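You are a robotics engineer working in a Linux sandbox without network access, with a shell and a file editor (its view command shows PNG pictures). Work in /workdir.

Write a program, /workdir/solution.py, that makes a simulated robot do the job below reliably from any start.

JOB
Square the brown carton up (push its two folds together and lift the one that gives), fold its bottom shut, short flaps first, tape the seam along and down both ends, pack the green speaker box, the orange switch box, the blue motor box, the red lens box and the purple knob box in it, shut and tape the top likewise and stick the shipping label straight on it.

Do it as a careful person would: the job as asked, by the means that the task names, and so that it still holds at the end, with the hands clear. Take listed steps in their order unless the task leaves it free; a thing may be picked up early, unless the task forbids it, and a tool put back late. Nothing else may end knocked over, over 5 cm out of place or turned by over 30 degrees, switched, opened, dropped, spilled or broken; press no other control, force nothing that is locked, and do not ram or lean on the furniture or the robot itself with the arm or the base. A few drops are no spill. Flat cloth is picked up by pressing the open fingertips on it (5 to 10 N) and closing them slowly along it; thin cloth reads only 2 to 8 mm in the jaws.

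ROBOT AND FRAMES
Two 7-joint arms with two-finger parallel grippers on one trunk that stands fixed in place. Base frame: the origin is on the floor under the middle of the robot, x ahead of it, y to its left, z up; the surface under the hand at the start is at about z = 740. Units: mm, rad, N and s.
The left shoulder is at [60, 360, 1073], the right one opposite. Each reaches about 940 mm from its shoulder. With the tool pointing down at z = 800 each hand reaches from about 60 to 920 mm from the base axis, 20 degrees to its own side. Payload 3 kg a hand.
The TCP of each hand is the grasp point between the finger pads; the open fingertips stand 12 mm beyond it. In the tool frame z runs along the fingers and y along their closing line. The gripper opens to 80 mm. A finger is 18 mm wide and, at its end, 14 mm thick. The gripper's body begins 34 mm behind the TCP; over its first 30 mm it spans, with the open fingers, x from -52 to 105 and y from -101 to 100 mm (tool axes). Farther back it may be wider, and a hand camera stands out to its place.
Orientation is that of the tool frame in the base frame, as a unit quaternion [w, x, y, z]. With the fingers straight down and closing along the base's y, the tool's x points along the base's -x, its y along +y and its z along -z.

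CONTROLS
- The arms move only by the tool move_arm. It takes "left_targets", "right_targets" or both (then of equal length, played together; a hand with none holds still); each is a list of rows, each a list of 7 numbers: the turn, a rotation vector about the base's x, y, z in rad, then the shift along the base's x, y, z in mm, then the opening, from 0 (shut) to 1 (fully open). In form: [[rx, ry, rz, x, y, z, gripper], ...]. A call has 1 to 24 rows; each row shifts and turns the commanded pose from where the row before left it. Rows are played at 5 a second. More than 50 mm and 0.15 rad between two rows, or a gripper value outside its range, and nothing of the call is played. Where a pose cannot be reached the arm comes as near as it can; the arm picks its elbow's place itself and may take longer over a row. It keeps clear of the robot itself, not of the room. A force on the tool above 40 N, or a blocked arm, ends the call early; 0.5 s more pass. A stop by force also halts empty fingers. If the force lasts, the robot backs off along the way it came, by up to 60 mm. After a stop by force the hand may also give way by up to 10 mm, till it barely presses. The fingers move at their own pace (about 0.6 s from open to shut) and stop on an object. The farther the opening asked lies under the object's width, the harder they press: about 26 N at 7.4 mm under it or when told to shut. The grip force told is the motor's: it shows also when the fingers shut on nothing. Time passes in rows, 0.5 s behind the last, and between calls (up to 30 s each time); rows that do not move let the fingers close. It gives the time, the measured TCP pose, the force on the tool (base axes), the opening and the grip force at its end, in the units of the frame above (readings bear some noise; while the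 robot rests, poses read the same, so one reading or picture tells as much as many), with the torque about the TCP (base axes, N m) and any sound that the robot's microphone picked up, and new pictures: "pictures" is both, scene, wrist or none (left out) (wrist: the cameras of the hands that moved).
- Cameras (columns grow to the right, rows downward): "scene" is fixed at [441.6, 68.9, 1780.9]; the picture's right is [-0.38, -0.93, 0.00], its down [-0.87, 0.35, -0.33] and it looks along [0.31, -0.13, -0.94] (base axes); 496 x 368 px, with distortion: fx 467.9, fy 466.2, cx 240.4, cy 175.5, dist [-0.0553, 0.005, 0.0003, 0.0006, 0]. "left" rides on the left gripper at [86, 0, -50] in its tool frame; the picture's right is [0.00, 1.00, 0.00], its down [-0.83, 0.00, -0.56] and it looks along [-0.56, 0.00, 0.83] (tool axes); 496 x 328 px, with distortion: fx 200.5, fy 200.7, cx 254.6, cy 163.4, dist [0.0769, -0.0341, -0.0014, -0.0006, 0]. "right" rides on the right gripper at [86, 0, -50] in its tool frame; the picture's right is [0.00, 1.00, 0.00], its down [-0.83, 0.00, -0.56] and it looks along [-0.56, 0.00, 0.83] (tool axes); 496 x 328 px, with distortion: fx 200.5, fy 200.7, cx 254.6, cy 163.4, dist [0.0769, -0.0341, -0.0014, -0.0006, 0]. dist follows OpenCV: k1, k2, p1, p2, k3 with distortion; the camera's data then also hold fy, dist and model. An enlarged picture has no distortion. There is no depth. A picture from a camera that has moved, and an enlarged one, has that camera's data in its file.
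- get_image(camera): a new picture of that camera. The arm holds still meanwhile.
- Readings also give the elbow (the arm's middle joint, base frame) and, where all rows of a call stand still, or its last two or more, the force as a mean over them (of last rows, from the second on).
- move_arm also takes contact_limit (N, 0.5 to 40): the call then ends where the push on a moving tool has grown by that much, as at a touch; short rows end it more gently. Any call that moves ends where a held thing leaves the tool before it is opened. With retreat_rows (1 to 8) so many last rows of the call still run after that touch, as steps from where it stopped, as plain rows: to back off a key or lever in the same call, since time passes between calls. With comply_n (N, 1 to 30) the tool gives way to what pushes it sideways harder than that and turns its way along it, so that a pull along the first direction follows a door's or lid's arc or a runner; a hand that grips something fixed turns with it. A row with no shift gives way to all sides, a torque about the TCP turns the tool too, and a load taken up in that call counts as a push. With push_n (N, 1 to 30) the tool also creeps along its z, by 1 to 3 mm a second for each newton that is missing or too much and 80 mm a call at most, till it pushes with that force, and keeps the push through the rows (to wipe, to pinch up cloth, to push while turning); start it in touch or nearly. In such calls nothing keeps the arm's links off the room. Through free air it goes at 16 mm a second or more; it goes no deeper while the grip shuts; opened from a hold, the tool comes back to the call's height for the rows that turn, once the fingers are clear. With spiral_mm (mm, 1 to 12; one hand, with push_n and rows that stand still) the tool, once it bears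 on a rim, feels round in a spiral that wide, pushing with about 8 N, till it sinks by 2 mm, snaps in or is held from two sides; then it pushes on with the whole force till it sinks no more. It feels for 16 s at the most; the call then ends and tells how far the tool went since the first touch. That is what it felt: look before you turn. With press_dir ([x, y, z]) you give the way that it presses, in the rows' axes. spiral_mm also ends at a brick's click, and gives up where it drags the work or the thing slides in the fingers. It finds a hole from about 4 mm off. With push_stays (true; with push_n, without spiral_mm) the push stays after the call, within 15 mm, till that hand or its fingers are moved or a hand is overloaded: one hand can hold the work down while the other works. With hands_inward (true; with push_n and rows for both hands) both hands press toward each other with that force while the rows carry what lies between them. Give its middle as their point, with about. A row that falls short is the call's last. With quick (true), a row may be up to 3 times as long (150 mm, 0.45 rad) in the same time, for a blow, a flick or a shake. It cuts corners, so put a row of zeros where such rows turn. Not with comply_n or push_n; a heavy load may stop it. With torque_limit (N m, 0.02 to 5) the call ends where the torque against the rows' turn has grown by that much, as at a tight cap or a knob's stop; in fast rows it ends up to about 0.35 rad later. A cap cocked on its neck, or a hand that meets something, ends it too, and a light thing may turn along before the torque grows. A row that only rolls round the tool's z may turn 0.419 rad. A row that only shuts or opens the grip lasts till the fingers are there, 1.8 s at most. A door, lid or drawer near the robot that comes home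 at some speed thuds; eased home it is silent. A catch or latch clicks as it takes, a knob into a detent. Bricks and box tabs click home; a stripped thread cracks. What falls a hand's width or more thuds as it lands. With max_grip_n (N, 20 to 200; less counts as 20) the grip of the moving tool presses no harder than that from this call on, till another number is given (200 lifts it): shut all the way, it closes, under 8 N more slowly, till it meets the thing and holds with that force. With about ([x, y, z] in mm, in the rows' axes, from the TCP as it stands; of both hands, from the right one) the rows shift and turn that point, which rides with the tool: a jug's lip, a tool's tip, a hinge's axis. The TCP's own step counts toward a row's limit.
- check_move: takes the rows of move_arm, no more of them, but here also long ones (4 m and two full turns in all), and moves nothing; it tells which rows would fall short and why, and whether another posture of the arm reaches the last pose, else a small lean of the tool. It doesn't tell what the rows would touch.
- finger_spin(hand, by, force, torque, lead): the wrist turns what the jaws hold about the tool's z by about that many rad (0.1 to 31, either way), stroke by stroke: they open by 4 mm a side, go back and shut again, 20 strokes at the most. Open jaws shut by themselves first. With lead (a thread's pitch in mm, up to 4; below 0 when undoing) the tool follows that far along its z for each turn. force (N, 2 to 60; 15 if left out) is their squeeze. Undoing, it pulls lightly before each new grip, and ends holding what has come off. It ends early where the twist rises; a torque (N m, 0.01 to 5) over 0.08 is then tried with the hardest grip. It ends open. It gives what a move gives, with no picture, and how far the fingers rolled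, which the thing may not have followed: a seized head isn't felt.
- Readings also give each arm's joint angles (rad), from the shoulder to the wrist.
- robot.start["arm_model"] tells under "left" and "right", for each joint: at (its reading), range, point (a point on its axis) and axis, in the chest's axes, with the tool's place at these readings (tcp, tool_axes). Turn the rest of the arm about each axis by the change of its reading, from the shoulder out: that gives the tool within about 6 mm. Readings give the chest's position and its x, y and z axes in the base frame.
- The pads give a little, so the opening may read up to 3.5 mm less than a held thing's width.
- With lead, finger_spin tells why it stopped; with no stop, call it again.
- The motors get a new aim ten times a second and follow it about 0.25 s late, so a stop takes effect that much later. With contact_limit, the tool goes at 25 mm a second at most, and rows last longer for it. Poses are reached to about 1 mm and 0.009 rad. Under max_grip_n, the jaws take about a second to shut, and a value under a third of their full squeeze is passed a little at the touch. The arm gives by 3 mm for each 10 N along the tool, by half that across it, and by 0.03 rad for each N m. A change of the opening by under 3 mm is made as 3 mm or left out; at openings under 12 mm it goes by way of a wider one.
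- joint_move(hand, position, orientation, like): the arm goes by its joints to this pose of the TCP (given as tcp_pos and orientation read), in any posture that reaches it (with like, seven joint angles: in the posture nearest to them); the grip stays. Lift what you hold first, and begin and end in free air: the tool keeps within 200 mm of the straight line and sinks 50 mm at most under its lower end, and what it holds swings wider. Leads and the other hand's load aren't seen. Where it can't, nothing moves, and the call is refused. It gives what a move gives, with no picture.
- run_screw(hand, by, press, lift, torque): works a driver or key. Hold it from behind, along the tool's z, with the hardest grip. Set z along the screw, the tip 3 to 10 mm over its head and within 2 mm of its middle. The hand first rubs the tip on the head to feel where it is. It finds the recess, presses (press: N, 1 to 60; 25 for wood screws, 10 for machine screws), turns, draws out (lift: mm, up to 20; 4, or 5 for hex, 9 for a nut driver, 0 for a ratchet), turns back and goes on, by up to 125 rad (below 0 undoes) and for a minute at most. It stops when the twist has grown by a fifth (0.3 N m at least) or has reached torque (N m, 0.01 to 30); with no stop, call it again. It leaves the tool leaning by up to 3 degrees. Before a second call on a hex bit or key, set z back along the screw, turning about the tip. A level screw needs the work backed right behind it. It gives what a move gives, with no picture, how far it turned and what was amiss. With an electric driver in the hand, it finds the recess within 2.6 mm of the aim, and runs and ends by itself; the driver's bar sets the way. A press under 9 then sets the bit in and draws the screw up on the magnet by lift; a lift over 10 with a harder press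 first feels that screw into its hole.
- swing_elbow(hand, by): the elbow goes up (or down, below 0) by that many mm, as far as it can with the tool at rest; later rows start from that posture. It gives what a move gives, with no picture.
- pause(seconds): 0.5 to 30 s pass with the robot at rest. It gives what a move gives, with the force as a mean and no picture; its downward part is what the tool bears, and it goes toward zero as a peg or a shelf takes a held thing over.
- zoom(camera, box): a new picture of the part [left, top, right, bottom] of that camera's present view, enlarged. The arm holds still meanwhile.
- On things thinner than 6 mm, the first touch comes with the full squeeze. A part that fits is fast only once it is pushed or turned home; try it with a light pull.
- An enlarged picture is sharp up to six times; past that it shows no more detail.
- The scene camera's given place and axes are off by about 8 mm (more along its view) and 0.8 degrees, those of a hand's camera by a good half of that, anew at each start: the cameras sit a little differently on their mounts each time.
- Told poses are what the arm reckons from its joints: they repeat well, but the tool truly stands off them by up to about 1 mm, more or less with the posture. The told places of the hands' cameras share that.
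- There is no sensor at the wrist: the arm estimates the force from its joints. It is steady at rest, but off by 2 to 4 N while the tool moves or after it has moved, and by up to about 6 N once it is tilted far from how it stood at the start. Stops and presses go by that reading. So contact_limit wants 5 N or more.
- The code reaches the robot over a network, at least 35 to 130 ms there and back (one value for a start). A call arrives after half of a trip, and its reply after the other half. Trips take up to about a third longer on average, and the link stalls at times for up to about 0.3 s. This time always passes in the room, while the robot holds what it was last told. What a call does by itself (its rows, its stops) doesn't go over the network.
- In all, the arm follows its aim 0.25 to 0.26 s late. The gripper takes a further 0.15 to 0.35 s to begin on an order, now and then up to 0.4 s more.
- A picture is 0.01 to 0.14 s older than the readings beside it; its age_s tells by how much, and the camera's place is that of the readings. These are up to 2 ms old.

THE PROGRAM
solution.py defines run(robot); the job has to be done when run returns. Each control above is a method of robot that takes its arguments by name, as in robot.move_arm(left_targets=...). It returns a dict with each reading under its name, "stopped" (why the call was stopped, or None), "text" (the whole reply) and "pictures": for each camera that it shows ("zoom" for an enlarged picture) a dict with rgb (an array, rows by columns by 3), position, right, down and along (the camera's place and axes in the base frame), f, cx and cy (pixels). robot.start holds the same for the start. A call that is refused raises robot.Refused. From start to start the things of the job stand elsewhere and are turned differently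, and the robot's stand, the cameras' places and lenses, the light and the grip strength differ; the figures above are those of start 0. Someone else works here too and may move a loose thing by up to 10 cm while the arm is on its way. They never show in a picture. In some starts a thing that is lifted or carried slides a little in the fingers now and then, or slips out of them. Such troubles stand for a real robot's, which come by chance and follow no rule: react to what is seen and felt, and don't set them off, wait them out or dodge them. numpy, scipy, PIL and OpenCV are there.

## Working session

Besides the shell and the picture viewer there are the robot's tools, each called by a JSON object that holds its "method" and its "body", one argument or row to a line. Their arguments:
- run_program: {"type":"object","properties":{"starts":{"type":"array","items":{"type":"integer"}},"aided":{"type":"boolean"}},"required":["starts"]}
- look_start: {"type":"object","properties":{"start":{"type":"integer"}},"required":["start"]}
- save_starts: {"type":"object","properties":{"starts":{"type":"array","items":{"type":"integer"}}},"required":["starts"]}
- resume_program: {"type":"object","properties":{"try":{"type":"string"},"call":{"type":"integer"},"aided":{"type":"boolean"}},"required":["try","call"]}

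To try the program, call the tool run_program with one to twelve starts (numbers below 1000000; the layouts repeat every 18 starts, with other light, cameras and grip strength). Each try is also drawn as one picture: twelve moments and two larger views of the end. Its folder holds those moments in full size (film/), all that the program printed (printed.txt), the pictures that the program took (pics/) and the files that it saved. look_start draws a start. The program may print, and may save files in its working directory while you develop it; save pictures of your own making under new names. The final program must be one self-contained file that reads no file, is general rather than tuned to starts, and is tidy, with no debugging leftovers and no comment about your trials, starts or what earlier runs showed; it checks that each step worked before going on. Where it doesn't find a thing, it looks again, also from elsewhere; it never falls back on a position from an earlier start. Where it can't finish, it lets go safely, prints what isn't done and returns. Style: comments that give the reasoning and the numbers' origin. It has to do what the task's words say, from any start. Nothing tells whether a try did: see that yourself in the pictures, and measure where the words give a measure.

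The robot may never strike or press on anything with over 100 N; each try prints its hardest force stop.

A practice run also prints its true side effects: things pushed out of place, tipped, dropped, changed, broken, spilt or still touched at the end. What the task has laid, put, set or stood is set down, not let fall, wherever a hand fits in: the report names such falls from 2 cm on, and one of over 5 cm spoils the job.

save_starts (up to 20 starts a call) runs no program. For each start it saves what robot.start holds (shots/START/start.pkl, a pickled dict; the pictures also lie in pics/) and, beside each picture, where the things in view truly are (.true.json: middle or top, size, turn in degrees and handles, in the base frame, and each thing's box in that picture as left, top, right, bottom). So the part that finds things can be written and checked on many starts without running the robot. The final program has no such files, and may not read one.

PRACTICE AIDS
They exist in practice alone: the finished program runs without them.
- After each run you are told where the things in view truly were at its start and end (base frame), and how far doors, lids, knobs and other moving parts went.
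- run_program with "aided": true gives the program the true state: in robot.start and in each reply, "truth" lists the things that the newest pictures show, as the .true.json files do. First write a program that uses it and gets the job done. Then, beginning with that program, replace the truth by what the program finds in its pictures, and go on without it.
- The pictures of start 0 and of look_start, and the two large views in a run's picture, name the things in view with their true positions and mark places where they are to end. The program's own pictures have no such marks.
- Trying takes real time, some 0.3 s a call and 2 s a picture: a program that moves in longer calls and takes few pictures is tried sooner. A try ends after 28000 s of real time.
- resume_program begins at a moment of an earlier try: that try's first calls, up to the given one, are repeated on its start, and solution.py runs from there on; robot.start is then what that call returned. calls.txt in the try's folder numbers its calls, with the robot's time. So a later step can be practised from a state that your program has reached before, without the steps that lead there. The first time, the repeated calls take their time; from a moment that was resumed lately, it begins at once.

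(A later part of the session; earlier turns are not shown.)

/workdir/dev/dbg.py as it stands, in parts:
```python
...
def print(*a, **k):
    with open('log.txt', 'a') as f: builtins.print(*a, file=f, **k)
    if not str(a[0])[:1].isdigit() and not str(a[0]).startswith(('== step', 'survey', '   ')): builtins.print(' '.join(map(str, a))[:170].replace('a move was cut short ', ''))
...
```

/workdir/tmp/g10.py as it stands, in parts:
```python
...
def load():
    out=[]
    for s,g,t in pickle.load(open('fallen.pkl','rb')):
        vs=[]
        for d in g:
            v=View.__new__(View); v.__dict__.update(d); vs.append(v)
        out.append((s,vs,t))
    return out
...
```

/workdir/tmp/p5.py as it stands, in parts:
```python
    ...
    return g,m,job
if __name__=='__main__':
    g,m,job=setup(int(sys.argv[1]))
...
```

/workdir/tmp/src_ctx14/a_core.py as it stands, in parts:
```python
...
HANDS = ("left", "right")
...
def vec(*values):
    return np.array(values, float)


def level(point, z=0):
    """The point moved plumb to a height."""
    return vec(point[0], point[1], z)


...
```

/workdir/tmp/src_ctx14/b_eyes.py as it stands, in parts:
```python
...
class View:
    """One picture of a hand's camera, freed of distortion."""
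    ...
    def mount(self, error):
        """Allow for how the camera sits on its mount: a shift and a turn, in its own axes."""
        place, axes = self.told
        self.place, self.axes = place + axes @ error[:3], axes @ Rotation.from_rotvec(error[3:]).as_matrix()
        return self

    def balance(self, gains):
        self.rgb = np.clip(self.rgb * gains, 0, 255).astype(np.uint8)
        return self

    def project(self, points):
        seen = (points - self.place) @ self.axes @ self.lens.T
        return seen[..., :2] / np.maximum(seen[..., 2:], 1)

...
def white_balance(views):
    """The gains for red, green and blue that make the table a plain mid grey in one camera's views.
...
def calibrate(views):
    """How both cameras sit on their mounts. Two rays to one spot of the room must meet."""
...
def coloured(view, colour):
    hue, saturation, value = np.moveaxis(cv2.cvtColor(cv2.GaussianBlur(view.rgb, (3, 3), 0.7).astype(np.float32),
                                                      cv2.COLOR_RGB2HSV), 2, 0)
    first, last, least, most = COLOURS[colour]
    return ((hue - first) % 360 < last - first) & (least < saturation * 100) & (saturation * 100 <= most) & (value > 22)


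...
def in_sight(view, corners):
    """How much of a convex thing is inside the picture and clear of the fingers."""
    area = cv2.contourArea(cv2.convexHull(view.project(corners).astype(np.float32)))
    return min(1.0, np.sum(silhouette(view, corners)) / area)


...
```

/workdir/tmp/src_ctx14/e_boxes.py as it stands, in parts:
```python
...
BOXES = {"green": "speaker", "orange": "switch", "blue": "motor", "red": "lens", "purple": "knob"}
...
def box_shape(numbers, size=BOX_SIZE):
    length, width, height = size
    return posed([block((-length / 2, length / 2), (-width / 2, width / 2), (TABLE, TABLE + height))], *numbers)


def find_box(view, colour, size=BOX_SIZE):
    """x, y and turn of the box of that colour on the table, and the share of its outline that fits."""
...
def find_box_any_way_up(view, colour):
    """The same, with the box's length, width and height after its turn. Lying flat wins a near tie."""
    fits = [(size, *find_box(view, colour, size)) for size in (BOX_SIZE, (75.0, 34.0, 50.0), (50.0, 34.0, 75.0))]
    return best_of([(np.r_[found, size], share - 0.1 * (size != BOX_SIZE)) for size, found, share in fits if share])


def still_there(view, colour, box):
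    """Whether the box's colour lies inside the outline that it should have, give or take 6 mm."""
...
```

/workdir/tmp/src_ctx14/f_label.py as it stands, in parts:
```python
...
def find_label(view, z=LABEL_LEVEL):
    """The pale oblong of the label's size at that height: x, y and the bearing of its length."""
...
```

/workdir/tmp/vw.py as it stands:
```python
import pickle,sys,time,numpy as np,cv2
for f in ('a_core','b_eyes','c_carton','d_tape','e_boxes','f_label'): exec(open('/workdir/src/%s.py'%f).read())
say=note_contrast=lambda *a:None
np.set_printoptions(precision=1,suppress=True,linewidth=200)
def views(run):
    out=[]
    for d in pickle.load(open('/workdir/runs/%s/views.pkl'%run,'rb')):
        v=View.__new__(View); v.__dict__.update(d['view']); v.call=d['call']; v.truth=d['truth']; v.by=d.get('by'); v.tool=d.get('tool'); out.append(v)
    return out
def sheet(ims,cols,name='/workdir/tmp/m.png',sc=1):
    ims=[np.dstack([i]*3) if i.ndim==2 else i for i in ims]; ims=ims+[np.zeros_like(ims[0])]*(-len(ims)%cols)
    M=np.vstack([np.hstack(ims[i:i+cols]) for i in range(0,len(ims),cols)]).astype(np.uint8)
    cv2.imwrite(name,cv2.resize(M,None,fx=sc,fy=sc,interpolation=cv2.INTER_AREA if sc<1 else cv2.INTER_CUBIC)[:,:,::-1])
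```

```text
truly, at the start (base frame, mm): brown carton middle [682.0, -68.0, 742.0], turned -77.0 degrees; green speaker box middle [624.0, 160.0, 757.0], turned 40.0 degrees; brown carton inside top [639.0, -77.0, 818.0], turned -77.0 degrees; orange switch box middle [859.0, 228.0, 757.0], turned 3.0 degrees; blue motor box middle [717.0, 139.0, 757.0], turned -88.0 degrees; red lens box middle [755.0, 339.0, 757.0], turned -88.0 degrees; purple knob box middle [834.0, 114.0, 757.0], turned 76.0 degrees; shipping label middle [947.0, -366.0, 815.0], turned -105.0 degrees; brown carton back bottom flap middle [628.0, -233.0, 751.0], turned to 0.0 degrees (shut 90.0, open 0.0); brown carton front bottom flap middle [596.0, -87.0, 742.0], turned to 0.0 degrees (shut 90.0, open 0.0); brown carton back wall middle [715.0, -214.0, 751.0], turned to 178.0 degrees (shut 90.0, open 0.0); brown carton left bottom flap middle [592.0, -52.0, 748.0], turned to 0.0 degrees (shut 90.0, open 0.0); brown carton left wall middle [675.0, -33.0, 748.0], turned to 2.0 degrees (shut 90.0, open 0.0); brown carton back top flap middle [802.0, -194.0, 751.0], turned to 0.0 degrees (shut 90.0, open 0.0); brown carton front top flap middle [769.0, -48.0, 742.0], turned to 0.0 degrees (shut 90.0, open 0.0); brown carton left top flap middle [757.0, -15.0, 748.0], turned to 0.0 degrees (shut 90.0, open 0.0)
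truly, at the end (base frame, mm): brown carton middle [682.0, -68.0, 742.0], turned -77.0 degrees; green speaker box middle [624.0, 160.0, 757.0], turned 40.0 degrees; brown carton inside top [639.0, -77.0, 818.0], turned -77.0 degrees; orange switch box middle [859.0, 228.0, 757.0], turned 3.0 degrees; red lens box middle [817.0, 380.0, 757.0], turned -155.0 degrees; purple knob box middle [766.0, 288.0, 757.0], turned 26.0 degrees; shipping label middle [947.0, -366.0, 815.0], turned -105.0 degrees; brown carton back bottom flap middle [628.0, -233.0, 751.0], turned to 0.0 degrees (shut 90.0, open 0.0); brown carton back wall middle [715.0, -214.0, 751.0], turned to 178.0 degrees (shut 90.0, open 0.0); brown carton back top flap middle [802.0, -194.0, 751.0], turned to 0.0 degrees (shut 90.0, open 0.0); red tape gun middle [723.0, -505.0, 769.0], turned 10.0 degrees; brown carton front bottom flap middle [596.0, -87.0, 742.0], turned to 0.0 degrees (shut 90.0, open 0.0); brown carton left bottom flap middle [592.0, -52.0, 748.0], turned to 0.0 degrees (shut 90.0, open 0.0); brown carton left wall middle [675.0, -33.0, 748.0], turned to 2.0 degrees (shut 90.0, open 0.0); brown carton front top flap middle [769.0, -48.0, 742.0], turned to 0.0 degrees (shut 90.0, open 0.0); label feeder middle [972.0, -373.0, 777.0], turned -105.0 degrees
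truly, parts that move: brown carton back bottom flap turns from 90 (shut) to 0 (open) degrees: 0 at the start, 0 to 0 on the way, 0 at the end; brown carton front bottom flap turns from 90 (shut) to 0 (open) degrees: 0 at the start, 0 to 0 on the way, 0 at the end; brown carton back wall turns from 90 (shut) to 0 (open) degrees: 178 at the start, 178 to 178 on the way, 178 at the end; brown carton left bottom flap turns from 90 (shut) to 0 (open) degrees: 0 at the start, 0 to 0 on the way, 0 at the end; brown carton left wall turns from 90 (shut) to 0 (open) degrees: 2 at the start, 2 to 2 on the way, 2 at the end; brown carton back top flap turns from 90 (shut) to 0 (open) degrees: 0 at the start, 0 to 0 on the way, 0 at the end; brown carton front top flap turns from 90 (shut) to 0 (open) degrees: 0 at the start, 0 to 0 on the way, 0 at the end; brown carton left top flap turns from 90 (shut) to 0 (open) degrees: 0 at the start, 0 to 0 on the way, 0 at the end
Drawing back: the green box has moved
Drawing back: the green box has moved
Drawing back: the green box has moved
Drawing back: the green box has moved
Drawing back: the green box has moved
Drawing back: the green box has moved
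Drawing back: the green box has moved
Drawing back: the green box has moved
Drawing back: the green box has moved
Drawing back: the green box has moved
Drawing back: the green box has moved
Cannot go on: the boxes could not be put aside
Not done: make room for the carton, square the carton up, stand it bottom up, fold its bottom shut, tape its bottom, turn it over, spread its top flaps, pack the five boxes, fold its top shut, tape its top, stick the label on

start 7013: the program ran to its end; ended at 1608 s after 836 calls; force stops 0; side effects: none; picture: runs/089_start7013/film.png
truly, at the start (base frame, mm): brown carton middle [671.0, -11.0, 742.0], turned -84.0 degrees; green speaker box middle [598.0, 265.0, 757.0], turned 11.0 degrees; brown carton inside top [627.0, -16.0, 818.0], turned -84.0 degrees; orange switch box middle [605.0, 402.0, 757.0], turned -121.0 degrees; blue motor box middle [729.0, 189.0, 757.0], turned 13.0 degrees; red lens box middle [740.0, 351.0, 757.0], turned 83.0 degrees; purple knob box middle [822.0, 241.0, 757.0], turned -89.0 degrees; shipping label middle [904.0, -318.0, 815.0], turned -104.0 degrees; brown carton back bottom flap middle [598.0, -170.0, 751.0], turned to 0.0 degrees (shut 90.0, open 0.0); brown carton back wall middle [687.0, -160.0, 751.0], turned to 178.0 degrees (shut 90.0, open 0.0); brown carton back top flap middle [775.0, -151.0, 751.0], turned to 0.0 degrees (shut 90.0, open 0.0); brown carton front bottom flap middle [583.0, -20.0, 742.0], turned to 0.0 degrees (shut 90.0, open 0.0); brown carton left bottom flap middle [583.0, 15.0, 748.0], turned to 0.0 degrees (shut 90.0, open 0.0); brown carton left wall middle [668.0, 24.0, 748.0], turned to 2.0 degrees (shut 90.0, open 0.0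); brown carton front top flap middle [760.0, -2.0, 742.0], turned to 0.0 degrees (shut 90.0, open 0.0); brown carton left top flap middle [752.0, 32.0, 748.0], turned to 0.0 degrees (shut 90.0, open 0.0)
truly, at the end (base frame, mm): brown carton middle [731.0, 29.0, 792.0], turned -66.0 degrees; shipping label middle [630.0, -24.0, 845.0], turned 25.0 degrees; brown carton right top flap middle [691.0, -72.0, 839.0], turned to 89.7 degrees (shut 90.0, open 0.0); brown carton left top flap middle [633.0, 63.0, 839.0], turned to 89.7 degrees (shut 90.0, open 0.0); brown carton right wall middle [707.0, -107.0, 792.0], turned to 88.1 degrees (shut 90.0, open 0.0); red tape gun middle [676.0, -479.0, 769.0], turned 11.0 degrees; brown carton left wall middle [617.0, 98.0, 792.0], turned to 88.1 degrees (shut 90.0, open 0.0); brown carton back top flap middle [628.0, -22.0, 843.0], turned to 89.7 degrees (shut 90.0, open 0.0); brown carton front top flap middle [696.0, 13.0, 843.0], turned to 89.4 degrees (shut 90.0, open 0.0); brown carton back wall middle [593.0, -38.0, 792.0], turned to 91.9 degrees (shut 90.0, open 0.0); label feeder middle [929.0, -324.0, 777.0], turned -104.0 degrees; brown carton left bottom flap middle [633.0, 63.0, 745.0], turned to 89.7 degrees (shut 90.0, open 0.0)
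truly, parts that move: brown carton back bottom flap turns from 90 (shut) to 0 (open) degrees: 0 at the start, -2.3 to 90.4 on the way, 90 at the end; brown carton back wall turns from 90 (shut) to 0 (open) degrees: 178 at the start, 45 to 178 on the way, 91.9 at the end; brown carton back top flap turns from 90 (shut) to 0 (open) degrees: 0 at the start, -89.9 to 89.7 on the way, 89.7 at the end; brown carton front bottom flap turns from 90 (shut) to 0 (open) degrees: 0 at the start, 0 to 90.3 on the way, 90 at the end; brown carton left bottom flap turns from 90 (shut) to 0 (open) degrees: 0 at the start, 0 to 145 on the way, 89.7 at the end; brown carton left wall turns from 90 (shut) to 0 (open) degrees: 2 at the start, 2 to 135 on the way, 88.1 at the end; brown carton front top flap turns from 90 (shut) to 0 (open) degrees: 0 at the start, -91.3 to 89.5 on the way, 89.4 at the end; brown carton left top flap turns from 90 (shut) to 0 (open) degrees: 0 at the start, -108.2 to 107.2 on the way, 89.7 at the end

start 7015: the program ran to its end; ended at 3719 s after 2196 calls; force stops 0; side effects: none; picture: runs/089_start7015/film.png
truly, at the start (base frame, mm): brown carton middle [739.0, -133.0, 742.0], turned -100.0 degrees; green speaker box middle [760.0, 55.0, 757.0], turned 113.0 degrees; brown carton inside top [695.0, -125.0, 818.0], turned -100.0 degrees; orange switch box middle [642.0, 131.0, 757.0], turned -104.0 degrees; blue motor box middle [794.0, 196.0, 757.0], turned 159.0 degrees; red lens box middle [679.0, 335.0, 757.0], turned 7.0 degrees; purple knob box middle [903.0, 185.0, 757.0], turned -176.0 degrees; shipping label middle [947.0, -395.0, 815.0], turned -90.0 degrees; brown carton back bottom flap middle [624.0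, -264.0, 751.0], turned to 0.0 degrees (shut 90.0, open 0.0); brown carton front bottom flap middle [651.0, -117.0, 742.0], turned to 0.0 degrees (shut 90.0, open 0.0); brown carton left bottom flap middle [661.0, -83.0, 748.0], turned to 0.0 degrees (shut 90.0, open 0.0); brown carton back wall middle [712.0, -280.0, 751.0], turned to 178.0 degrees (shut 90.0, open 0.0); brown carton left wall middle [745.0, -98.0, 748.0], turned to 2.0 degrees (shut 90.0, open 0.0); brown carton back top flap middle [799.0, -296.0, 751.0], turned to 0.0 degrees (shut 90.0, open 0.0)
truly, at the end (base frame, mm): brown carton middle [731.0, 29.0, 792.0], turned -66.0 degrees; shipping label middle [628.0, -21.0, 845.0], turned 24.0 degrees; brown carton right top flap middle [690.0, -72.0, 839.0], turned to 89.8 degrees (shut 90.0, open 0.0); brown carton left top flap middle [633.0, 64.0, 839.0], turned to 89.8 degrees (shut 90.0, open 0.0); brown carton right wall middle [707.0, -107.0, 792.0], turned to 87.9 degrees (shut 90.0, open 0.0); brown carton left wall middle [616.0, 98.0, 792.0], turned to 87.9 degrees (shut 90.0, open 0.0); brown carton back top flap middle [627.0, -22.0, 843.0], turned to 90.1 degrees (shut 90.0, open 0.0); brown carton front top flap middle [696.0, 14.0, 843.0], turned to 90.1 degrees (shut 90.0, open 0.0); brown carton back wall middle [592.0, -38.0, 792.0], turned to 92.1 degrees (shut 90.0, open 0.0); red tape gun middle [788.0, -568.0, 769.0], turned -2.0 degrees; label feeder middle [973.0, -395.0, 777.0], turned -90.0 degrees
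truly, parts that move: brown carton back bottom flap turns from 90 (shut) to 0 (open) degrees: 0 at the start, -2.3 to 90.3 on the way, 90 at the end; brown carton front bottom flap turns from 90 (shut) to 0 (open) degrees: 0 at the start, 0 to 90.3 on the way, 90 at the end; brown carton left bottom flap turns from 90 (shut) to 0 (open) degrees: 0 at the start, 0 to 147.6 on the way, 89.7 at the end; brown carton back wall turns from 90 (shut) to 0 (open) degrees: 178 at the start, 45 to 178 on the way, 92.1 at the end; brown carton left wall turns from 90 (shut) to 0 (open) degrees: 2 at the start, 2 to 135 on the way, 87.9 at the end; brown carton back top flap turns from 90 (shut) to 0 (open) degrees: 0 at the start, -90.1 to 90.3 on the way, 90.1 at the end; brown carton front top flap turns from 90 (shut) to 0 (open) degrees: 0 at the start, -91.4 to 90.3 on the way, 90.1 at the end; brown carton left top flap turns from 90 (shut) to 0 (open) degrees: 0 at the start, -109.3 to 107.3 on the way, 89.8 at the end
r along as the tool got)
Drawing back: a move was cut short (stopped in row 5 (right hand): the force on the tool changed by as much as was asked; the commanded pose now lies on the row's line, as far along as the tool got)
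Drawing back: a move was cut short (stopped in row 5 (right hand): the force on the tool changed by as much as was asked; the commanded pose now lies on the row's line, as far along as the tool got)
Drawing back: a move was cut short (stopped in row 5 (right hand): the force on the tool changed by as much as was asked; the commanded pose now lies on the row's line, as far along as the tool got)
Drawing back: a move was cut short (stopped in row 5 (right hand): the force on the tool changed by as much as was asked; the commanded pose now lies on the row's line, as far along as the tool got)
Drawing back: the tape gun could not be put back
Drawing back: a move was cut short (stopped in row 5 (right hand): the force on the tool changed by as much as was asked; the commanded pose now lies on the row's line, as far along as the tool got)
Drawing back: a move was cut short (stopped in row 5 (right hand): the force on the tool changed by as much as was asked; the commanded pose now lies on the row's line, as far along as the tool got)
Drawing back: a move was cut short (stopped in row 5 (right hand): the force on the tool changed by as much as was asked; the commanded pose now lies on the row's line, as far along as the tool got)
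Drawing back: a move was cut short (stopped in row 5 (right hand): the force on the tool changed by as much as was asked; the commanded pose now lies on the row's line, as far along as the tool got)
Drawing back: a move was cut short (stopped in row 4 (right hand): the force on the tool changed by as much as was asked; the commanded pose now lies on the row's line, as far along as the tool got)
Drawing back: a move was cut short (stopped in row 5 (right hand): the force on the tool changed by as much as was asked; the commanded pose now lies on the row's line, as far along as the tool got)
Drawing back: a move was cut short (stopped in row 5 (right hand): the force on the tool changed by as much as was asked; the commanded pose now lies on the row's line, as far along as the tool got)
Drawing back: the tape gun could not be put back
Drawing back: the tape gun is not where it was
Drawing back: a move was cut short (stopped in row 6 (right hand): the held thing left the tool; the commanded pose is now the measured one)

start 7016: the program ran to its end; ended at 1546 s after 825 calls; force stops 0; side effects: none; picture: runs/089_start7016/film.png
truly, at the start (base frame, mm): brown carton middle [701.0, -19.0, 742.0], turned -104.0 degrees; green speaker box middle [806.0, 150.0, 757.0], turned -12.0 degrees; brown carton inside top [658.0, -8.0, 818.0], turned -104.0 degrees; orange switch box middle [634.0, 316.0, 757.0], turned -6.0 degrees; blue motor box middle [706.0, 162.0, 757.0], turned 3.0 degrees; red lens box middle [720.0, 312.0, 757.0], turned -85.0 degrees; purple knob box middle [809.0, 262.0, 757.0], turned 82.0 degrees; shipping label middle [870.0, -295.0, 815.0], turned -90.0 degrees; brown carton back bottom flap middle [578.0,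 -142.0, 751.0], turned to 0.0 degrees (shut 90.0, open 0.0); brown carton back wall middle [664.0, -164.0, 751.0], turned to 178.0 degrees (shut 90.0, open 0.0); brown carton front bottom flap middle [615.0, 3.0, 742.0], turned to 0.0 degrees (shut 90.0, open 0.0); brown carton back top flap middle [750.0, -186.0, 751.0], turned to 0.0 degrees (shut 90.0, open 0.0); brown carton left bottom flap middle [628.0, 36.0, 748.0], turned to 0.0 degrees (shut 90.0, open 0.0); brown carton left wall middle [710.0, 15.0, 748.0], turned to 2.0 degrees (shut 90.0, open 0.0); red tape gun middle [674.0, -456.0, 769.0], turned 10.0 degrees
truly, at the end (base frame, mm): brown carton middle [705.0, 29.0, 792.0], turned -66.0 degrees; shipping label middle [601.0, -20.0, 845.0], turned 23.0 degrees; brown carton right top flap middle [664.0, -72.0, 839.0], turned to 89.7 degrees (shut 90.0, open 0.0); red tape gun middle [673.0, -455.0, 769.0], turned 11.0 degrees; brown carton left top flap middle [607.0, 64.0, 839.0], turned to 89.7 degrees (shut 90.0, open 0.0); brown carton right wall middle [680.0, -106.0, 792.0], turned to 88.0 degrees (shut 90.0, open 0.0); brown carton left wall middle [590.0, 99.0, 792.0], turned to 88.0 degrees (shut 90.0, open 0.0); brown carton back top flap middle [601.0, -22.0, 843.0], turned to 89.8 degrees (shut 90.0, open 0.0); brown carton front top flap middle [670.0, 14.0, 843.0], turned to 89.8 degrees (shut 90.0, open 0.0); label feeder middle [896.0, -295.0, 777.0], turned -90.0 degrees; brown carton back wall middle [566.0, -37.0, 792.0], turned to 92.0 degrees (shut 90.0, open 0.0)
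truly, parts that move: brown carton back bottom flap turns from 90 (shut) to 0 (open) degrees: 0 at the start, -2.3 to 90.3 on the way, 90 at the end; brown carton back wall turns from 90 (shut) to 0 (open) degrees: 178 at the start, 45 to 178 on the way, 92 at the end; brown carton front bottom flap turns from 90 (shut) to 0 (open) degrees: 0 at the start, 0 to 90.3 on the way, 90 at the end; brown carton back top flap turns from 90 (shut) to 0 (open) degrees: 0 at the start, -89.2 to 89.9 on the way, 89.8 at the end; brown carton left bottom flap turns from 90 (shut) to 0 (open) degrees: 0 at the start, 0 to 146.5 on the way, 89.7 at the end; brown carton left wall turns from 90 (shut) to 0 (open) degrees: 2 at the start, 2 to 135 on the way, 88 at the end; brown carton front top flap turns from 90 (shut) to 0 (open) degrees: 0 at the start, -91.6 to 90 on the way, 89.8 at the end; brown carton left top flap turns from 90 (shut) to 0 (open) degrees: 0 at the start, -109.2 to 106.8 on the way, 89.7 at the end

start 7018: the program ran to its end; ended at 1723 s after 890 calls; force stops 0; side effects: none; picture: runs/089_start7018/film.png
truly, at the start (base frame, mm): brown carton middle [656.0, -82.0, 742.0], turned -99.0 degrees; green speaker box middle [635.0, 120.0, 757.0], turned 47.0 degrees; brown carton inside top [612.0, -75.0, 818.0], turned -99.0 degrees; orange switch box middle [585.0, 264.0, 757.0], turned -46.0 degrees; blue motor box middle [756.0, 99.0, 757.0], turned -124.0 degrees; red lens box middle [746.0, 335.0, 757.0], turned -9.0 degrees; purple knob box middle [918.0, 186.0, 757.0], turned -120.0 degrees; shipping label middle [925.0, -417.0, 815.0], turned -97.0 degrees; brown carton back bottom flap middle [546.0, -217.0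, 751.0], turned to 0.0 degrees (shut 90.0, open 0.0); brown carton back wall middle [633.0, -230.0, 751.0], turned to 178.0 degrees (shut 90.0, open 0.0); brown carton front bottom flap middle [568.0, -68.0, 742.0], turned to 0.0 degrees (shut 90.0, open 0.0); brown carton right bottom flap middle [544.0, -252.0, 744.0], turned to -0.0 degrees (shut 90.0, open 0.0); brown carton left bottom flap middle [578.0, -34.0, 748.0], turned to 0.0 degrees (shut 90.0, open 0.0); brown carton right wall middle [628.0, -265.0, 744.0], turned to 2.0 degrees (shut 90.0, open 0.0); brown carton left wall middle [662.0, -47.0, 748.0], turned to 2.0 degrees (shut 90.0, open 0.0); brown carton back top flap middle [721.0, -244.0, 751.0], turned to 0.0 degrees (shut 90.0, open 0.0)
truly, at the end (base frame, mm): brown carton middle [729.0, 28.0, 792.0], turned -66.0 degrees; shipping label middle [627.0, -20.0, 845.0], turned 24.0 degrees; brown carton right top flap middle [689.0, -73.0, 839.0], turned to 89.7 degrees (shut 90.0, open 0.0); brown carton left top flap middle [631.0, 63.0, 839.0], turned to 89.7 degrees (shut 90.0, open 0.0); brown carton right wall middle [705.0, -108.0, 792.0], turned to 87.9 degrees (shut 90.0, open 0.0); brown carton left wall middle [615.0, 97.0, 792.0], turned to 87.9 degrees (shut 90.0, open 0.0); brown carton back top flap middle [626.0, -23.0, 843.0], turned to 90.0 degrees (shut 90.0, open 0.0); brown carton front top flap middle [694.0, 13.0, 843.0], turned to 89.9 degrees (shut 90.0, open 0.0); red tape gun middle [699.0, -545.0, 769.0], turned 17.0 degrees; brown carton back wall middle [591.0, -39.0, 792.0], turned to 92.1 degrees (shut 90.0, open 0.0); label feeder middle [951.0, -420.0, 777.0], turned -97.0 degrees; leaflet middle [984.0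, -125.0, 873.0], turned -92.0 degrees
truly, parts that move: brown carton back bottom flap turns from 90 (shut) to 0 (open) degrees: 0 at the start, 0 to 90.1 on the way, 90 at the end; brown carton back wall turns from 90 (shut) to 0 (open) degrees: 178 at the start, 92.1 to 178 on the way, 92.1 at the end; brown carton front bottom flap turns from 90 (shut) to 0 (open) degrees: 0 at the start, 0 to 90.1 on the way, 90 at the end; brown carton right bottom flap turns from 90 (shut) to 0 (open) degrees: -0 at the start, -0 to 89.8 on the way, 89.7 at the end; brown carton left bottom flap turns from 90 (shut) to 0 (open) degrees: 0 at the start, 0 to 89.8 on the way, 89.7 at the end; brown carton right wall turns from 90 (shut) to 0 (open) degrees: 2 at the start, 2 to 87.9 on the way, 87.9 at the end; brown carton left wall turns from 90 (shut) to 0 (open) degrees: 2 at the start, 2 to 87.9 on the way, 87.9 at the end; brown carton back top flap turns from 90 (shut) to 0 (open) degrees: 0 at the start, -52 to 90 on the way, 90 at the end
Drawing back: the fingers missed the purple box

start 7019: the program ran to its end; ended at 1583 s after 838 calls; force stops 0; side effects: none; picture: runs/089_start7019/film.png
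truly, at the start (base frame, mm): brown carton middle [693.0, -176.0, 742.0], turned -98.0 degrees; green speaker box middle [555.0, 66.0, 757.0], turned 34.0 degrees; brown carton inside top [649.0, -170.0, 818.0], turned -98.0 degrees; orange switch box middle [586.0, 236.0, 757.0], turned 157.0 degrees; blue motor box middle [646.0, 73.0, 757.0], turned -95.0 degrees; red lens box middle [684.0, 242.0, 757.0], turned 67.0 degrees; purple knob box middle [809.0, 165.0, 757.0], turned -140.0 degrees; shipping label middle [930.0, -463.0, 815.0], turned -115.0 degrees; brown carton back bottom flap middle [585.0, -312.0, 751.0], turned to 0.0 degrees (shut 90.0, open 0.0); brown carton front bottom flap middle [605.0, -164.0, 742.0], turned to 0.0 degrees (shut 90.0, open 0.0); brown carton left bottom flap middle [614.0, -130.0, 748.0], turned to 0.0 degrees (shut 90.0, open 0.0); brown carton back wall middle [673.0, -324.0, 751.0], turned to 178.0 degrees (shut 90.0, open 0.0); brown carton left wall middle [698.0, -141.0, 748.0], turned to 2.0 degrees (shut 90.0, open 0.0); brown carton back top flap middle [761.0, -336.0, 751.0], turned to 0.0 degrees (shut 90.0, open 0.0)
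truly, at the end (base frame, mm): brown carton middle [729.0, 28.0, 792.0], turned -66.0 degrees; shipping label middle [627.0, -22.0, 845.0], turned 24.0 degrees; brown carton right top flap middle [689.0, -73.0, 839.0], turned to 89.7 degrees (shut 90.0, open 0.0); brown carton left top flap middle [631.0, 63.0, 839.0], turned to 89.7 degrees (shut 90.0, open 0.0); brown carton right wall middle [706.0, -107.0, 792.0], turned to 88.1 degrees (shut 90.0, open 0.0); brown carton left wall middle [614.0, 97.0, 792.0], turned to 88.1 degrees (shut 90.0, open 0.0); brown carton back top flap middle [626.0, -23.0, 843.0], turned to 90.0 degrees (shut 90.0, open 0.0); brown carton front top flap middle [694.0, 13.0, 843.0], turned to 89.9 degrees (shut 90.0, open 0.0); brown carton back wall middle [591.0, -39.0, 792.0], turned to 91.9 degrees (shut 90.0, open 0.0); leaflet middle [965.0, -155.0, 873.0], turned -91.0 degrees; label feeder middle [953.0, -474.0, 777.0], turned -115.0 degrees; red tape gun middle [694.0, -642.0, 769.0], turned 19.0 degrees
truly, parts that move: brown carton back bottom flap turns from 90 (shut) to 0 (open) degrees: 0 at the start, -2.3 to 90.3 on the way, 90 at the end; brown carton front bottom flap turns from 90 (shut) to 0 (open) degrees: 0 at the start, 0 to 90.3 on the way, 90 at the end; brown carton left bottom flap turns from 90 (shut) to 0 (open) degrees: 0 at the start, 0 to 149.1 on the way, 89.7 at the end; brown carton back wall turns from 90 (shut) to 0 (open) degrees: 178 at the start, 45 to 178 on the way, 91.9 at the end; brown carton left wall turns from 90 (shut) to 0 (open) degrees: 2 at the start, 2 to 135 on the way, 88.1 at the end; brown carton back top flap turns from 90 (shut) to 0 (open) degrees: 0 at the start, -91.7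 to 90.1 on the way, 90 at the end; brown carton front top flap turns from 90 (shut) to 0 (open) degrees: 0 at the start, -91.7 to 90 on the way, 89.9 at the end; brown carton left top flap turns from 90 (shut) to 0 (open) degrees: 0 at the start, -109.3 to 107.4 on the way, 89.7 at the end
```

```bash
cd /workdir
ls runs/089_start7011/pics | grep png | tr '\n' ' '; cat runs/089_start7011/pics/$(ls runs/089_start7011/pics | grep json | tail -1); echo; tail -22 runs/089_start7011/calls.txt | tr '\n' ';'
```

```text
000_left.png 000_right.png 000_scene.png 004_left.png 005_right.png 008_left.png 009_right.png 011_left.png 012_right.png 014_left.png 015_right.png 018_left.png 019_right.png 027_left.png 031_left.png 046_left.png 050_left.png 066_left.png 079_left.png 083_left.png 097_left.png 101_left.png 111_left.png 115_left.png 125_left.png 129_left.png 139_left.png 142_left.png 153_left.png 156_left.png 166_left.png 169_left.png 179_left.png 183_left.png 193_left.png 196_left.png 206_left.png 209_left.png 219_left.png 222_left.png 232_left.png 236_left.png {"position": [673.7, 196.2, 894.8], "right": [0.6436, -0.7654, 0.002], "down": [-0.7507, -0.6307, 0.1967], "along": [-0.1493, -0.1281, -0.9805], "f": 200.5, "cx": 254.6, "cy": 163.4, "fy": 200.7, "dist": [0.0769, -0.0341, -0.0014, -0.0006, 0], "model": "radial", "age_s": 0.041}
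191 349.7 s move_arm;192 351.1 s move_arm;193 352.0 s joint_move;194 356.8 s move_arm;195 358.3 s joint_move;196 359.6 s move_arm;197 361.3 s joint_move;198 361.4 s get_image;199 365.5 s joint_move;200 367.5 s move_arm;201 367.7 s get_image;202 369.3 s move_arm;203 370.6 s move_arm;204 372.2 s move_arm;205 373.0 s joint_move;206 377.9 s move_arm;207 379.3 s joint_move;208 381.0 s move_arm;209 381.9 s joint_move;210 383.5 s move_arm;211 384.3 s joint_move;212 385.6 s move_arm;
```

```bash
cd /workdir; cat > tmp/fv.py <<'E'
exec(open('/workdir/tmp/vw.py').read())
import glob,json
def pics(run):
    "views of a FINAL run, calibrated as the program did"
    out=[]
    for f in sorted(glob.glob('/workdir/runs/%s/pics/*.json'%run),key=lambda f:(int(f.split('/')[-1].split('_')[0]),f)):
        n,h=f.split('/')[-1][:-5].split('_')
        if h not in HANDS or n=='000': continue
        p=json.load(open(f)); p['rgb']=cv2.imread(f[:-4]+'png')[:,:,::-1].copy(); v=View(h,p); v.call=int(n); out.append(v)
    err=calibrate(out[:10]); gains={h:white_balance([v for v in out[:10] if v.hand==h]) for h in HANDS}
    for v in out: v.mount(err[v.hand]).balance(gains[v.hand])
    print('errors',{h:np.r_[e[:3],np.degrees(e[3:])] for h,e in err.items()},'gains',{h:g.round(2).tolist() for h,g in gains.items()})
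    return out
def draw(v,parts,im=None,col=(255,255,0)):
    im=v.rgb.copy() if im is None else im
    for p in parts: cv2.polylines(im,[cv2.convexHull(v.project(p).astype(np.int32))],True,col,1)
    return im
E
cat > tmp/t2.py <<'E'
exec(open('/workdir/tmp/fv.py').read())
V={v.call:v for v in pics('089_start7011')}
ims=[]
for a,b in ((79,83),(97,101),(232,236)):
    box,sh=find_box_any_way_up(V[a],'green'); print(a,box,sh,still_there(V[b],'green',box[:3]))
    m=coloured(V[b],'green')
    ims+=[draw(V[a],box_shape(box[:3])),draw(V[b],box_shape(box[:3])),draw(V[b],box_shape(box[:3]),np.dstack([m*200]*3).astype(np.uint8))]
sheet(ims[:6],3)
E
python3 tmp/t2.py
```

```text
errors {'left': array([ 1. , -3. ,  7.6,  0.2,  0.1,  0. ]), 'right': array([-1.5,  1.1, -4.8,  0.1,  0.1,  0. ])} gains {'left': [0.94, 0.94, 0.93], 'right': [1.32, 1.29, 1.23]}
79 [625.4 156.9  40.   75.   50.   34. ] 1.0 True
97 [627.9 157.   39.6  75.   50.   34. ] 1.0 False
232 [627.9 157.2  39.9  75.   50.   34. ] 1.0 False
```

View /workdir/tmp/m.png

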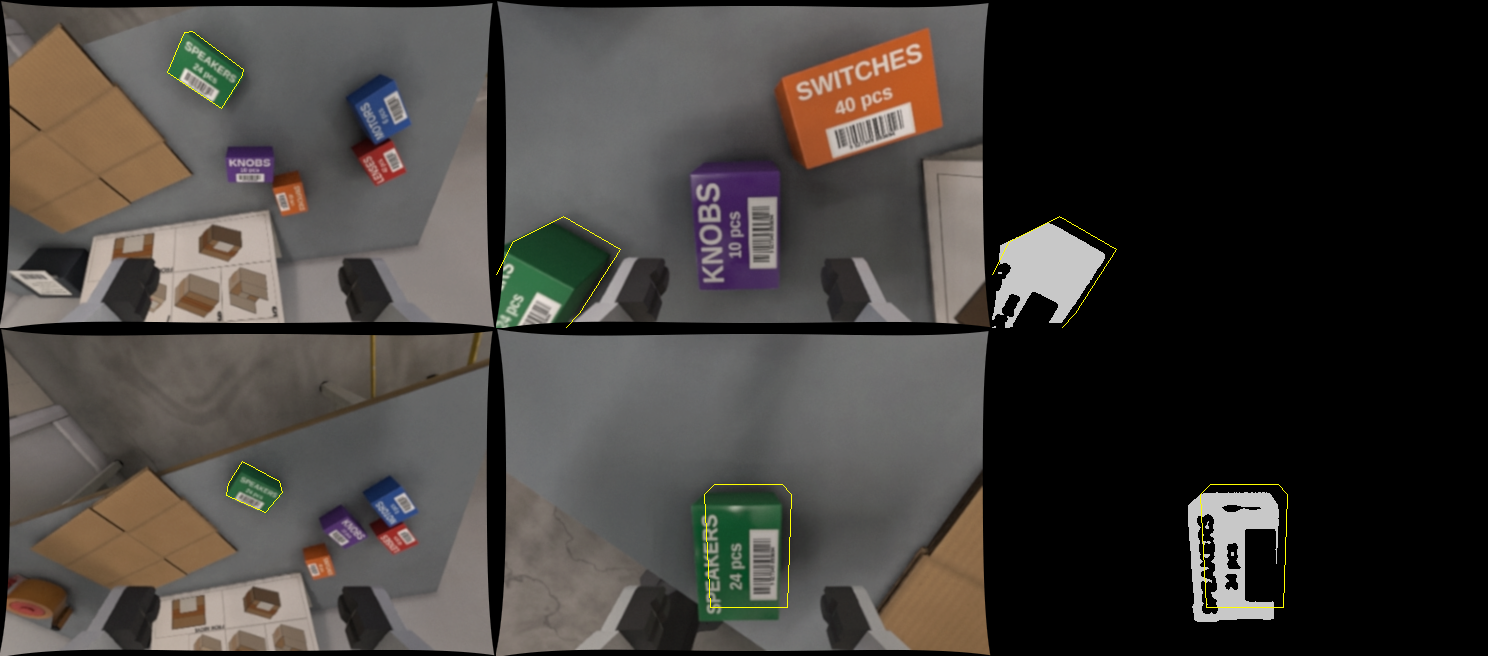

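```bash
cd /workdir; cat > tmp/t3.py <<'E'
exec(open('/workdir/tmp/fv.py').read())
import os
# true box places by layout
T={}
for f in glob.glob('/workdir/shots/*/*/*.true.json')+glob.glob('/workdir/shots/*/*.true.json'):
    s=int(f.split('/')[3])%18
    d=json.load(open(f))
    for t in (d if isinstance(d,list) else d.get('things',[])):
        T.setdefault(s,{})[t['name']]=t
pickle.dump(T,open('/workdir/tmp/T.pkl','wb'))
print(sorted(T),T[9].keys(), T[9]['green speaker box'])
E
python3 tmp/t3.py; ls shots | head -3; ls shots/1000 shots/1000/pics
```

```text
[0, 1, 2, 3, 4, 5, 6, 7, 8, 9, 10, 11, 12, 13, 14, 15, 16, 17] dict_keys(['brown carton', 'green speaker box', 'brown carton inside', 'orange switch box', 'blue motor box', 'red lens box', 'purple knob box', 'shipping label', 'brown carton back bottom flap', 'brown carton back wall', 'brown carton front bottom flap', 'brown carton left bottom flap', 'brown carton left wall', 'brown carton back top flap', 'brown carton front top flap', 'brown carton left top flap']) {'name': 'green speaker box', 'centre': [624.0, 160.0, 757.0], 'size': [75.0, 50.0, 34.0], 'yaw': 40.0, 'tilt': 0, 'foot_top_z': [740.0, 774.0], 'box': [10, 188, 66, 225]}
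0
1
10
shots/1000:
pics
start.pkl

shots/1000/pics:
000_left.json
000_left.png
000_left.true.json
000_right.json
000_right.png
000_right.true.json
000_scene.json
000_scene.png
000_scene.true.json
```

```bash
cd /workdir; cat > tmp/t4.py <<'E'
exec(open('/workdir/tmp/fv.py').read())
T=pickle.load(open('/workdir/tmp/T.pkl','rb'))
def raw(run,n=10):
    out=[]
    for f in sorted(glob.glob('/workdir/runs/%s/pics/*.json'%run),key=lambda f:(int(f.split('/')[-1].split('_')[0]),f)):
        k,h=f.split('/')[-1][:-5].split('_')
        if h not in HANDS or k=='000': continue
        p=json.load(open(f)); p['rgb']=cv2.imread(f[:-4]+'png')[:,:,::-1].copy(); v=View(h,p); v.call=int(k); out.append(v)
        if len(out)==n: break
    return out
def obs(run):
    "calibration as in the program; then the left mount fitted to the true boxes"
    V=raw(run); s=int(run.split('start')[1])%18
    err=calibrate(V); gains={h:white_balance([v for v in V if v.hand==h]) for h in HANDS}
    for v in V: v.balance(gains[v.hand])
    O=[]; D=[]
    for v in V:
        for c,nm in BOXES.items():
            t=T[s].get('%s %s box'%(c,nm))
            if not t: continue
            tb=vec(*t['centre'][:2],t['yaw'])
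            if in_sight(v,box_shape(tb)[0])<0.97: continue
            f,sh=find_box(v,c)
            if sh>0.93 and np.linalg.norm((f-tb)[:2])<15:
                O.append((v.hand,v.told,v.project(level(f,757)[None])[0],level(tb,757),v.lens)); D.append((v.hand,(f-tb)[:2]))
    return V,err,O,D
if __name__=='__main__':
  for run in sys.argv[1:]:
    run=run.split('/')[-1]; V,err,O,D=obs(run)
    def res(e,h):
        r=[]
        for hand,(p,A),px,P,K in O:
            if hand!=h: continue
            s=(P-(p+A@e[:3]))@(A@Rotation.from_rotvec(np.radians(e[3:])).as_matrix())@K.T; r+=list(s[:2]/s[2]-px)
        return np.r_[np.array(r)/0.4,e/np.repeat([4,0.5],3)]
    e=least_squares(res,np.zeros(6),args=('left',),loss='soft_l1').x
    d=np.array([x for h,x in D if h=='left']); dr=np.array([x for h,x in D if h=='right']).reshape(-1,2)
    print(run[4:],'n',len(d),'mean',d.mean(0),'rms %.1f'%np.sqrt((d**2).sum(1).mean()),'cal',np.r_[err['left'][:3],np.degrees(err['left'][3:])],'true',e,'| R',len(dr),dr.mean(0) if len(dr) else '')
E
time python3 tmp/t4.py runs/089_* 2>&1 | cut -c1-200 > tmp/o1.txt & python3 tmp/t4.py runs/087_* 2>&1 | cut -c1-200 > tmp/o2.txt; wait; cat tmp/o1.txt tmp/o2.txt
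```

```text
start7002 n 21 mean [-1.4  0.2] rms 2.0 cal [-1.1  1.1  2.6  0.1 -0.2 -0.2] true [-1.1  0.8  1.8 -0.2 -0.1 -0.1] | R 15 [-0.9 -1.8]
start7004 n 16 mean [-0.2 -0.1] rms 1.2 cal [-4.7  0.8  1.9  0.2  0.  -0.2] true [-5.6  2.2  1.3  0.3  0.2 -0.3] | R 1 [-3.7  4.9]
start7005 n 16 mean [-0.8  1.5] rms 1.9 cal [-0.9  0.1 -0.2 -0.1 -0.   0.1] true [-1.6  0.3  0.3 -0.1 -0.2  0.2] | R 5 [-1.2 -0.6]
start7007 n 14 mean [-1.  -0.2] rms 1.4 cal [2.6 3.2 3.5 0.3 0.3 0. ] true [2.4 5.3 3.1 0.4 0.3 0. ] | R 5 [-0.6 -4.2]
start7008 n 16 mean [-1.4  0. ] rms 1.9 cal [-4.9 -0.4 -0.5 -0.1 -0.3 -0.2] true [-4.7 -0.3 -1.3 -0.3 -0.4 -0.3] | R 2 [ 0.3 -5.4]
start7009 n 16 mean [ 0.9 -1.3] rms 1.9 cal [ 0.6 -0.  -1.4 -0.3  0.1  0.3] true [ 2.2 -1.3 -1.9 -0.4  0.2  0.2] | R 8 [1.5 0.7]
start7011 n 19 mean [ 3.7 -1.6] rms 5.0 cal [ 1.  -3.   7.6  0.2  0.1  0. ] true [ 1.3 -9.6 13.1 -0.2  0.3  0.2] | R 4 [-0.6 -2.4]
start7013 n 17 mean [-0.6 -2.1] rms 2.3 cal [ 0.5 -2.8 -0.3  0.  -0.  -0.2] true [ 1.  -2.1 -1.2  0.   0.2 -0.2] | R 5 [-0.5 -3.5]
start7015 n 19 mean [ 0.4 -0.7] rms 1.2 cal [ 1.6  2.4 -2.  -0.4  0.2  0.4] true [-0.6  0.1 -1.3 -0.6  0.5  0.6] | R 15 [ 0.6 -0.9]
start7016 n 20 mean [-1.4 -0.2] rms 1.8 cal [ 0.8 -0.6 -4.   0.1  0.1  0.1] true [-0.3  0.9 -5.4  0.1  0.3  0.4] | R 6 [-2.6 -1.7]
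start7018 n 18 mean [-0.4  0.4] rms 1.2 cal [ 2.   2.8  5.3 -0.  -0.1 -0. ] true [ 1.2  3.8  5.3  0.  -0.   0.1] | R 8 [ 0.3 -1.2]
start7019 n 16 mean [-0.6  0.9] rms 1.9 cal [ 4.3 -0.  -4.9  0.   0.3  0.1] true [ 1.6  1.8 -8.6 -0.   0.7  0.4] | R 12 [ 1.1 -0.8]
start6012 n 22 mean [-0.8 -0.3] rms 1.6 cal [ 0.8 -2.1 -6.5  0.1  0.2  0.1] true [ 0.5 -3.  -8.  -0.2  0.4  0. ] | R 11 [-0.7 -1.5]
start6013 n 16 mean [-0.1  0.7] rms 1.3 cal [-5.1 -1.6  0.6 -0.4 -0.3 -0.2] true [-6.2 -3.8 -0.5 -0.7 -0.2 -0.3] | R 5 [-2.6 -0.4]
start6014 n 15 mean [-1.1 -0.1] rms 1.7 cal [ 1.5 -0.7 -5.  -0.3  0.2  0. ] true [ 1.5 -2.8 -7.  -0.8  0.2  0.2] | R 2 [-3.7  0.2]
start6016 n 14 mean [-0.2  0.4] rms 1.1 cal [ 0.7 -0.2  0.1 -0.3  0.3 -0.2] true [ 2.2 -2.1  0.4 -0.6  0.1 -0.4] | R 4 [-0.   0.4]
start6019 n 16 mean [ 1.8 -0. ] rms 2.0 cal [ 0.3  2.3  6.   0.3  0.1 -0. ] true [ 0.9  2.8  5.9  0.5  0.1 -0.1] | R 8 [1.5 0.7]
start6020 n 16 mean [-0.6  0.4] rms 1.1 cal [-2.6  1.4  2.6 -0.3  0.2  0.3] true [-2.5  1.5  2.6 -0.3  0.1  0.5] | R 10 [ 0.2 -0.5]
start6021 n 21 mean [0.3 1. ] rms 1.4 cal [-0.3 -0.3 -4.6  0.1 -0.3  0. ] true [-2.4 -1.7 -5.3 -0.1 -0.1  0.4] | R 9 [ 0.1 -1.3]
start6022 n 18 mean [-0.5  0.2] rms 0.9 cal [ 1.4  0.5 -3.8 -0.1 -0.2  0.2] true [ 0.6  1.2 -4.1 -0.  -0.1  0.3] | R 13 [-0.7  2.1]
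start6024 n 15 mean [ 0.6 -0.3] rms 1.7 cal [-1.3 -4.6 -3.3  0.2  0.2 -0.1] true [-2.5 -7.2 -5.8 -0.2  0.4 -0.2] | R 5 [-0.3 -1. ]
start6026 n 19 mean [0.2 0.7] rms 1.2 cal [-0.1  2.4  3.6 -0.3  0.   0.2] true [-2.7  0.7  4.4 -0.6  0.2  0.7] | R 4 [0.4 0.2]
start6027 n 15 mean [ 0.6 -0.3] rms 1.4 cal [-1.2  3.1  4.3 -0.1  0.1  0.3] true [-0.7  4.2  6.   0.1 -0.   0.6] | R 9 [2.6 0.7]
start6029 n 16 mean [-1.2  0.2] rms 1.8 cal [ 1.5  0.9 -2.4 -0.2  0.2  0.2] true [ 2.1  2.6 -4.5 -0.2  0.2  0.1] | R 3 [ 0.1 -3.5]
real	0m45.043s
user	0m44.019s
sys	0m0.705s
```

```bash
cd /workdir; cat > tmp/t5.py <<'E'
exec(open('/workdir/tmp/t4.py').read().split("if __name__")[0])
def pairs_of(V,ratio=0.75):
    sift,spots=cv2.SIFT_create(contrastThreshold=0.02),[]
    for view in V:
        keys,looks=sift.detectAndCompute(cv2.cvtColor(view.rgb,cv2.COLOR_RGB2GRAY),view.known.astype(np.uint8)); spots.append((vec(*[k.pt for k in keys]),looks))
    P=[]
    for i,j in itertools.combinations(range(len(V)),2):
        same=np.array([(a.queryIdx,a.trainIdx) for a,b in cv2.BFMatcher().knnMatch(spots[i][1],spots[j][1],k=2) if a.distance<ratio*b.distance])
        if len(same)>5: P.append((i,j,spots[i][0][same[:,0]],spots[j][0][same[:,1]]))
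    return P
out={}
for run in sys.argv[2:]:
    run=run.split('/')[-1]; s=int(run.split('start')[1])%18
    try:
        P=pairs_of(raw(run)); V,err,O,D=obs(run)
    except Exception as e: print(run,e); continue
    t=T[s].get('shipping label')
    for v in V:
        f,sh=find_label(v)
        if t and sh>0.85 and np.linalg.norm(f[:2]-t['centre'][:2])<20: O.append((v.hand+'L',v.told,v.project(level(f,815)[None])[0],level(t['centre'],815),v.lens))
    out[run]=dict(views=[(v.hand,v.told,v.lens) for v in V],pairs=P,obs=O,err=err)
pickle.dump(out,open(sys.argv[1],'wb')); print(len(out))
E
(python3 tmp/t5.py tmp/cal1.pkl runs/089_* runs/087_* runs/085_* &  python3 tmp/t5.py tmp/cal2.pkl runs/074_* runs/076_* runs/079_*; wait) 2>&1 | tail
```

```text
36
36
```

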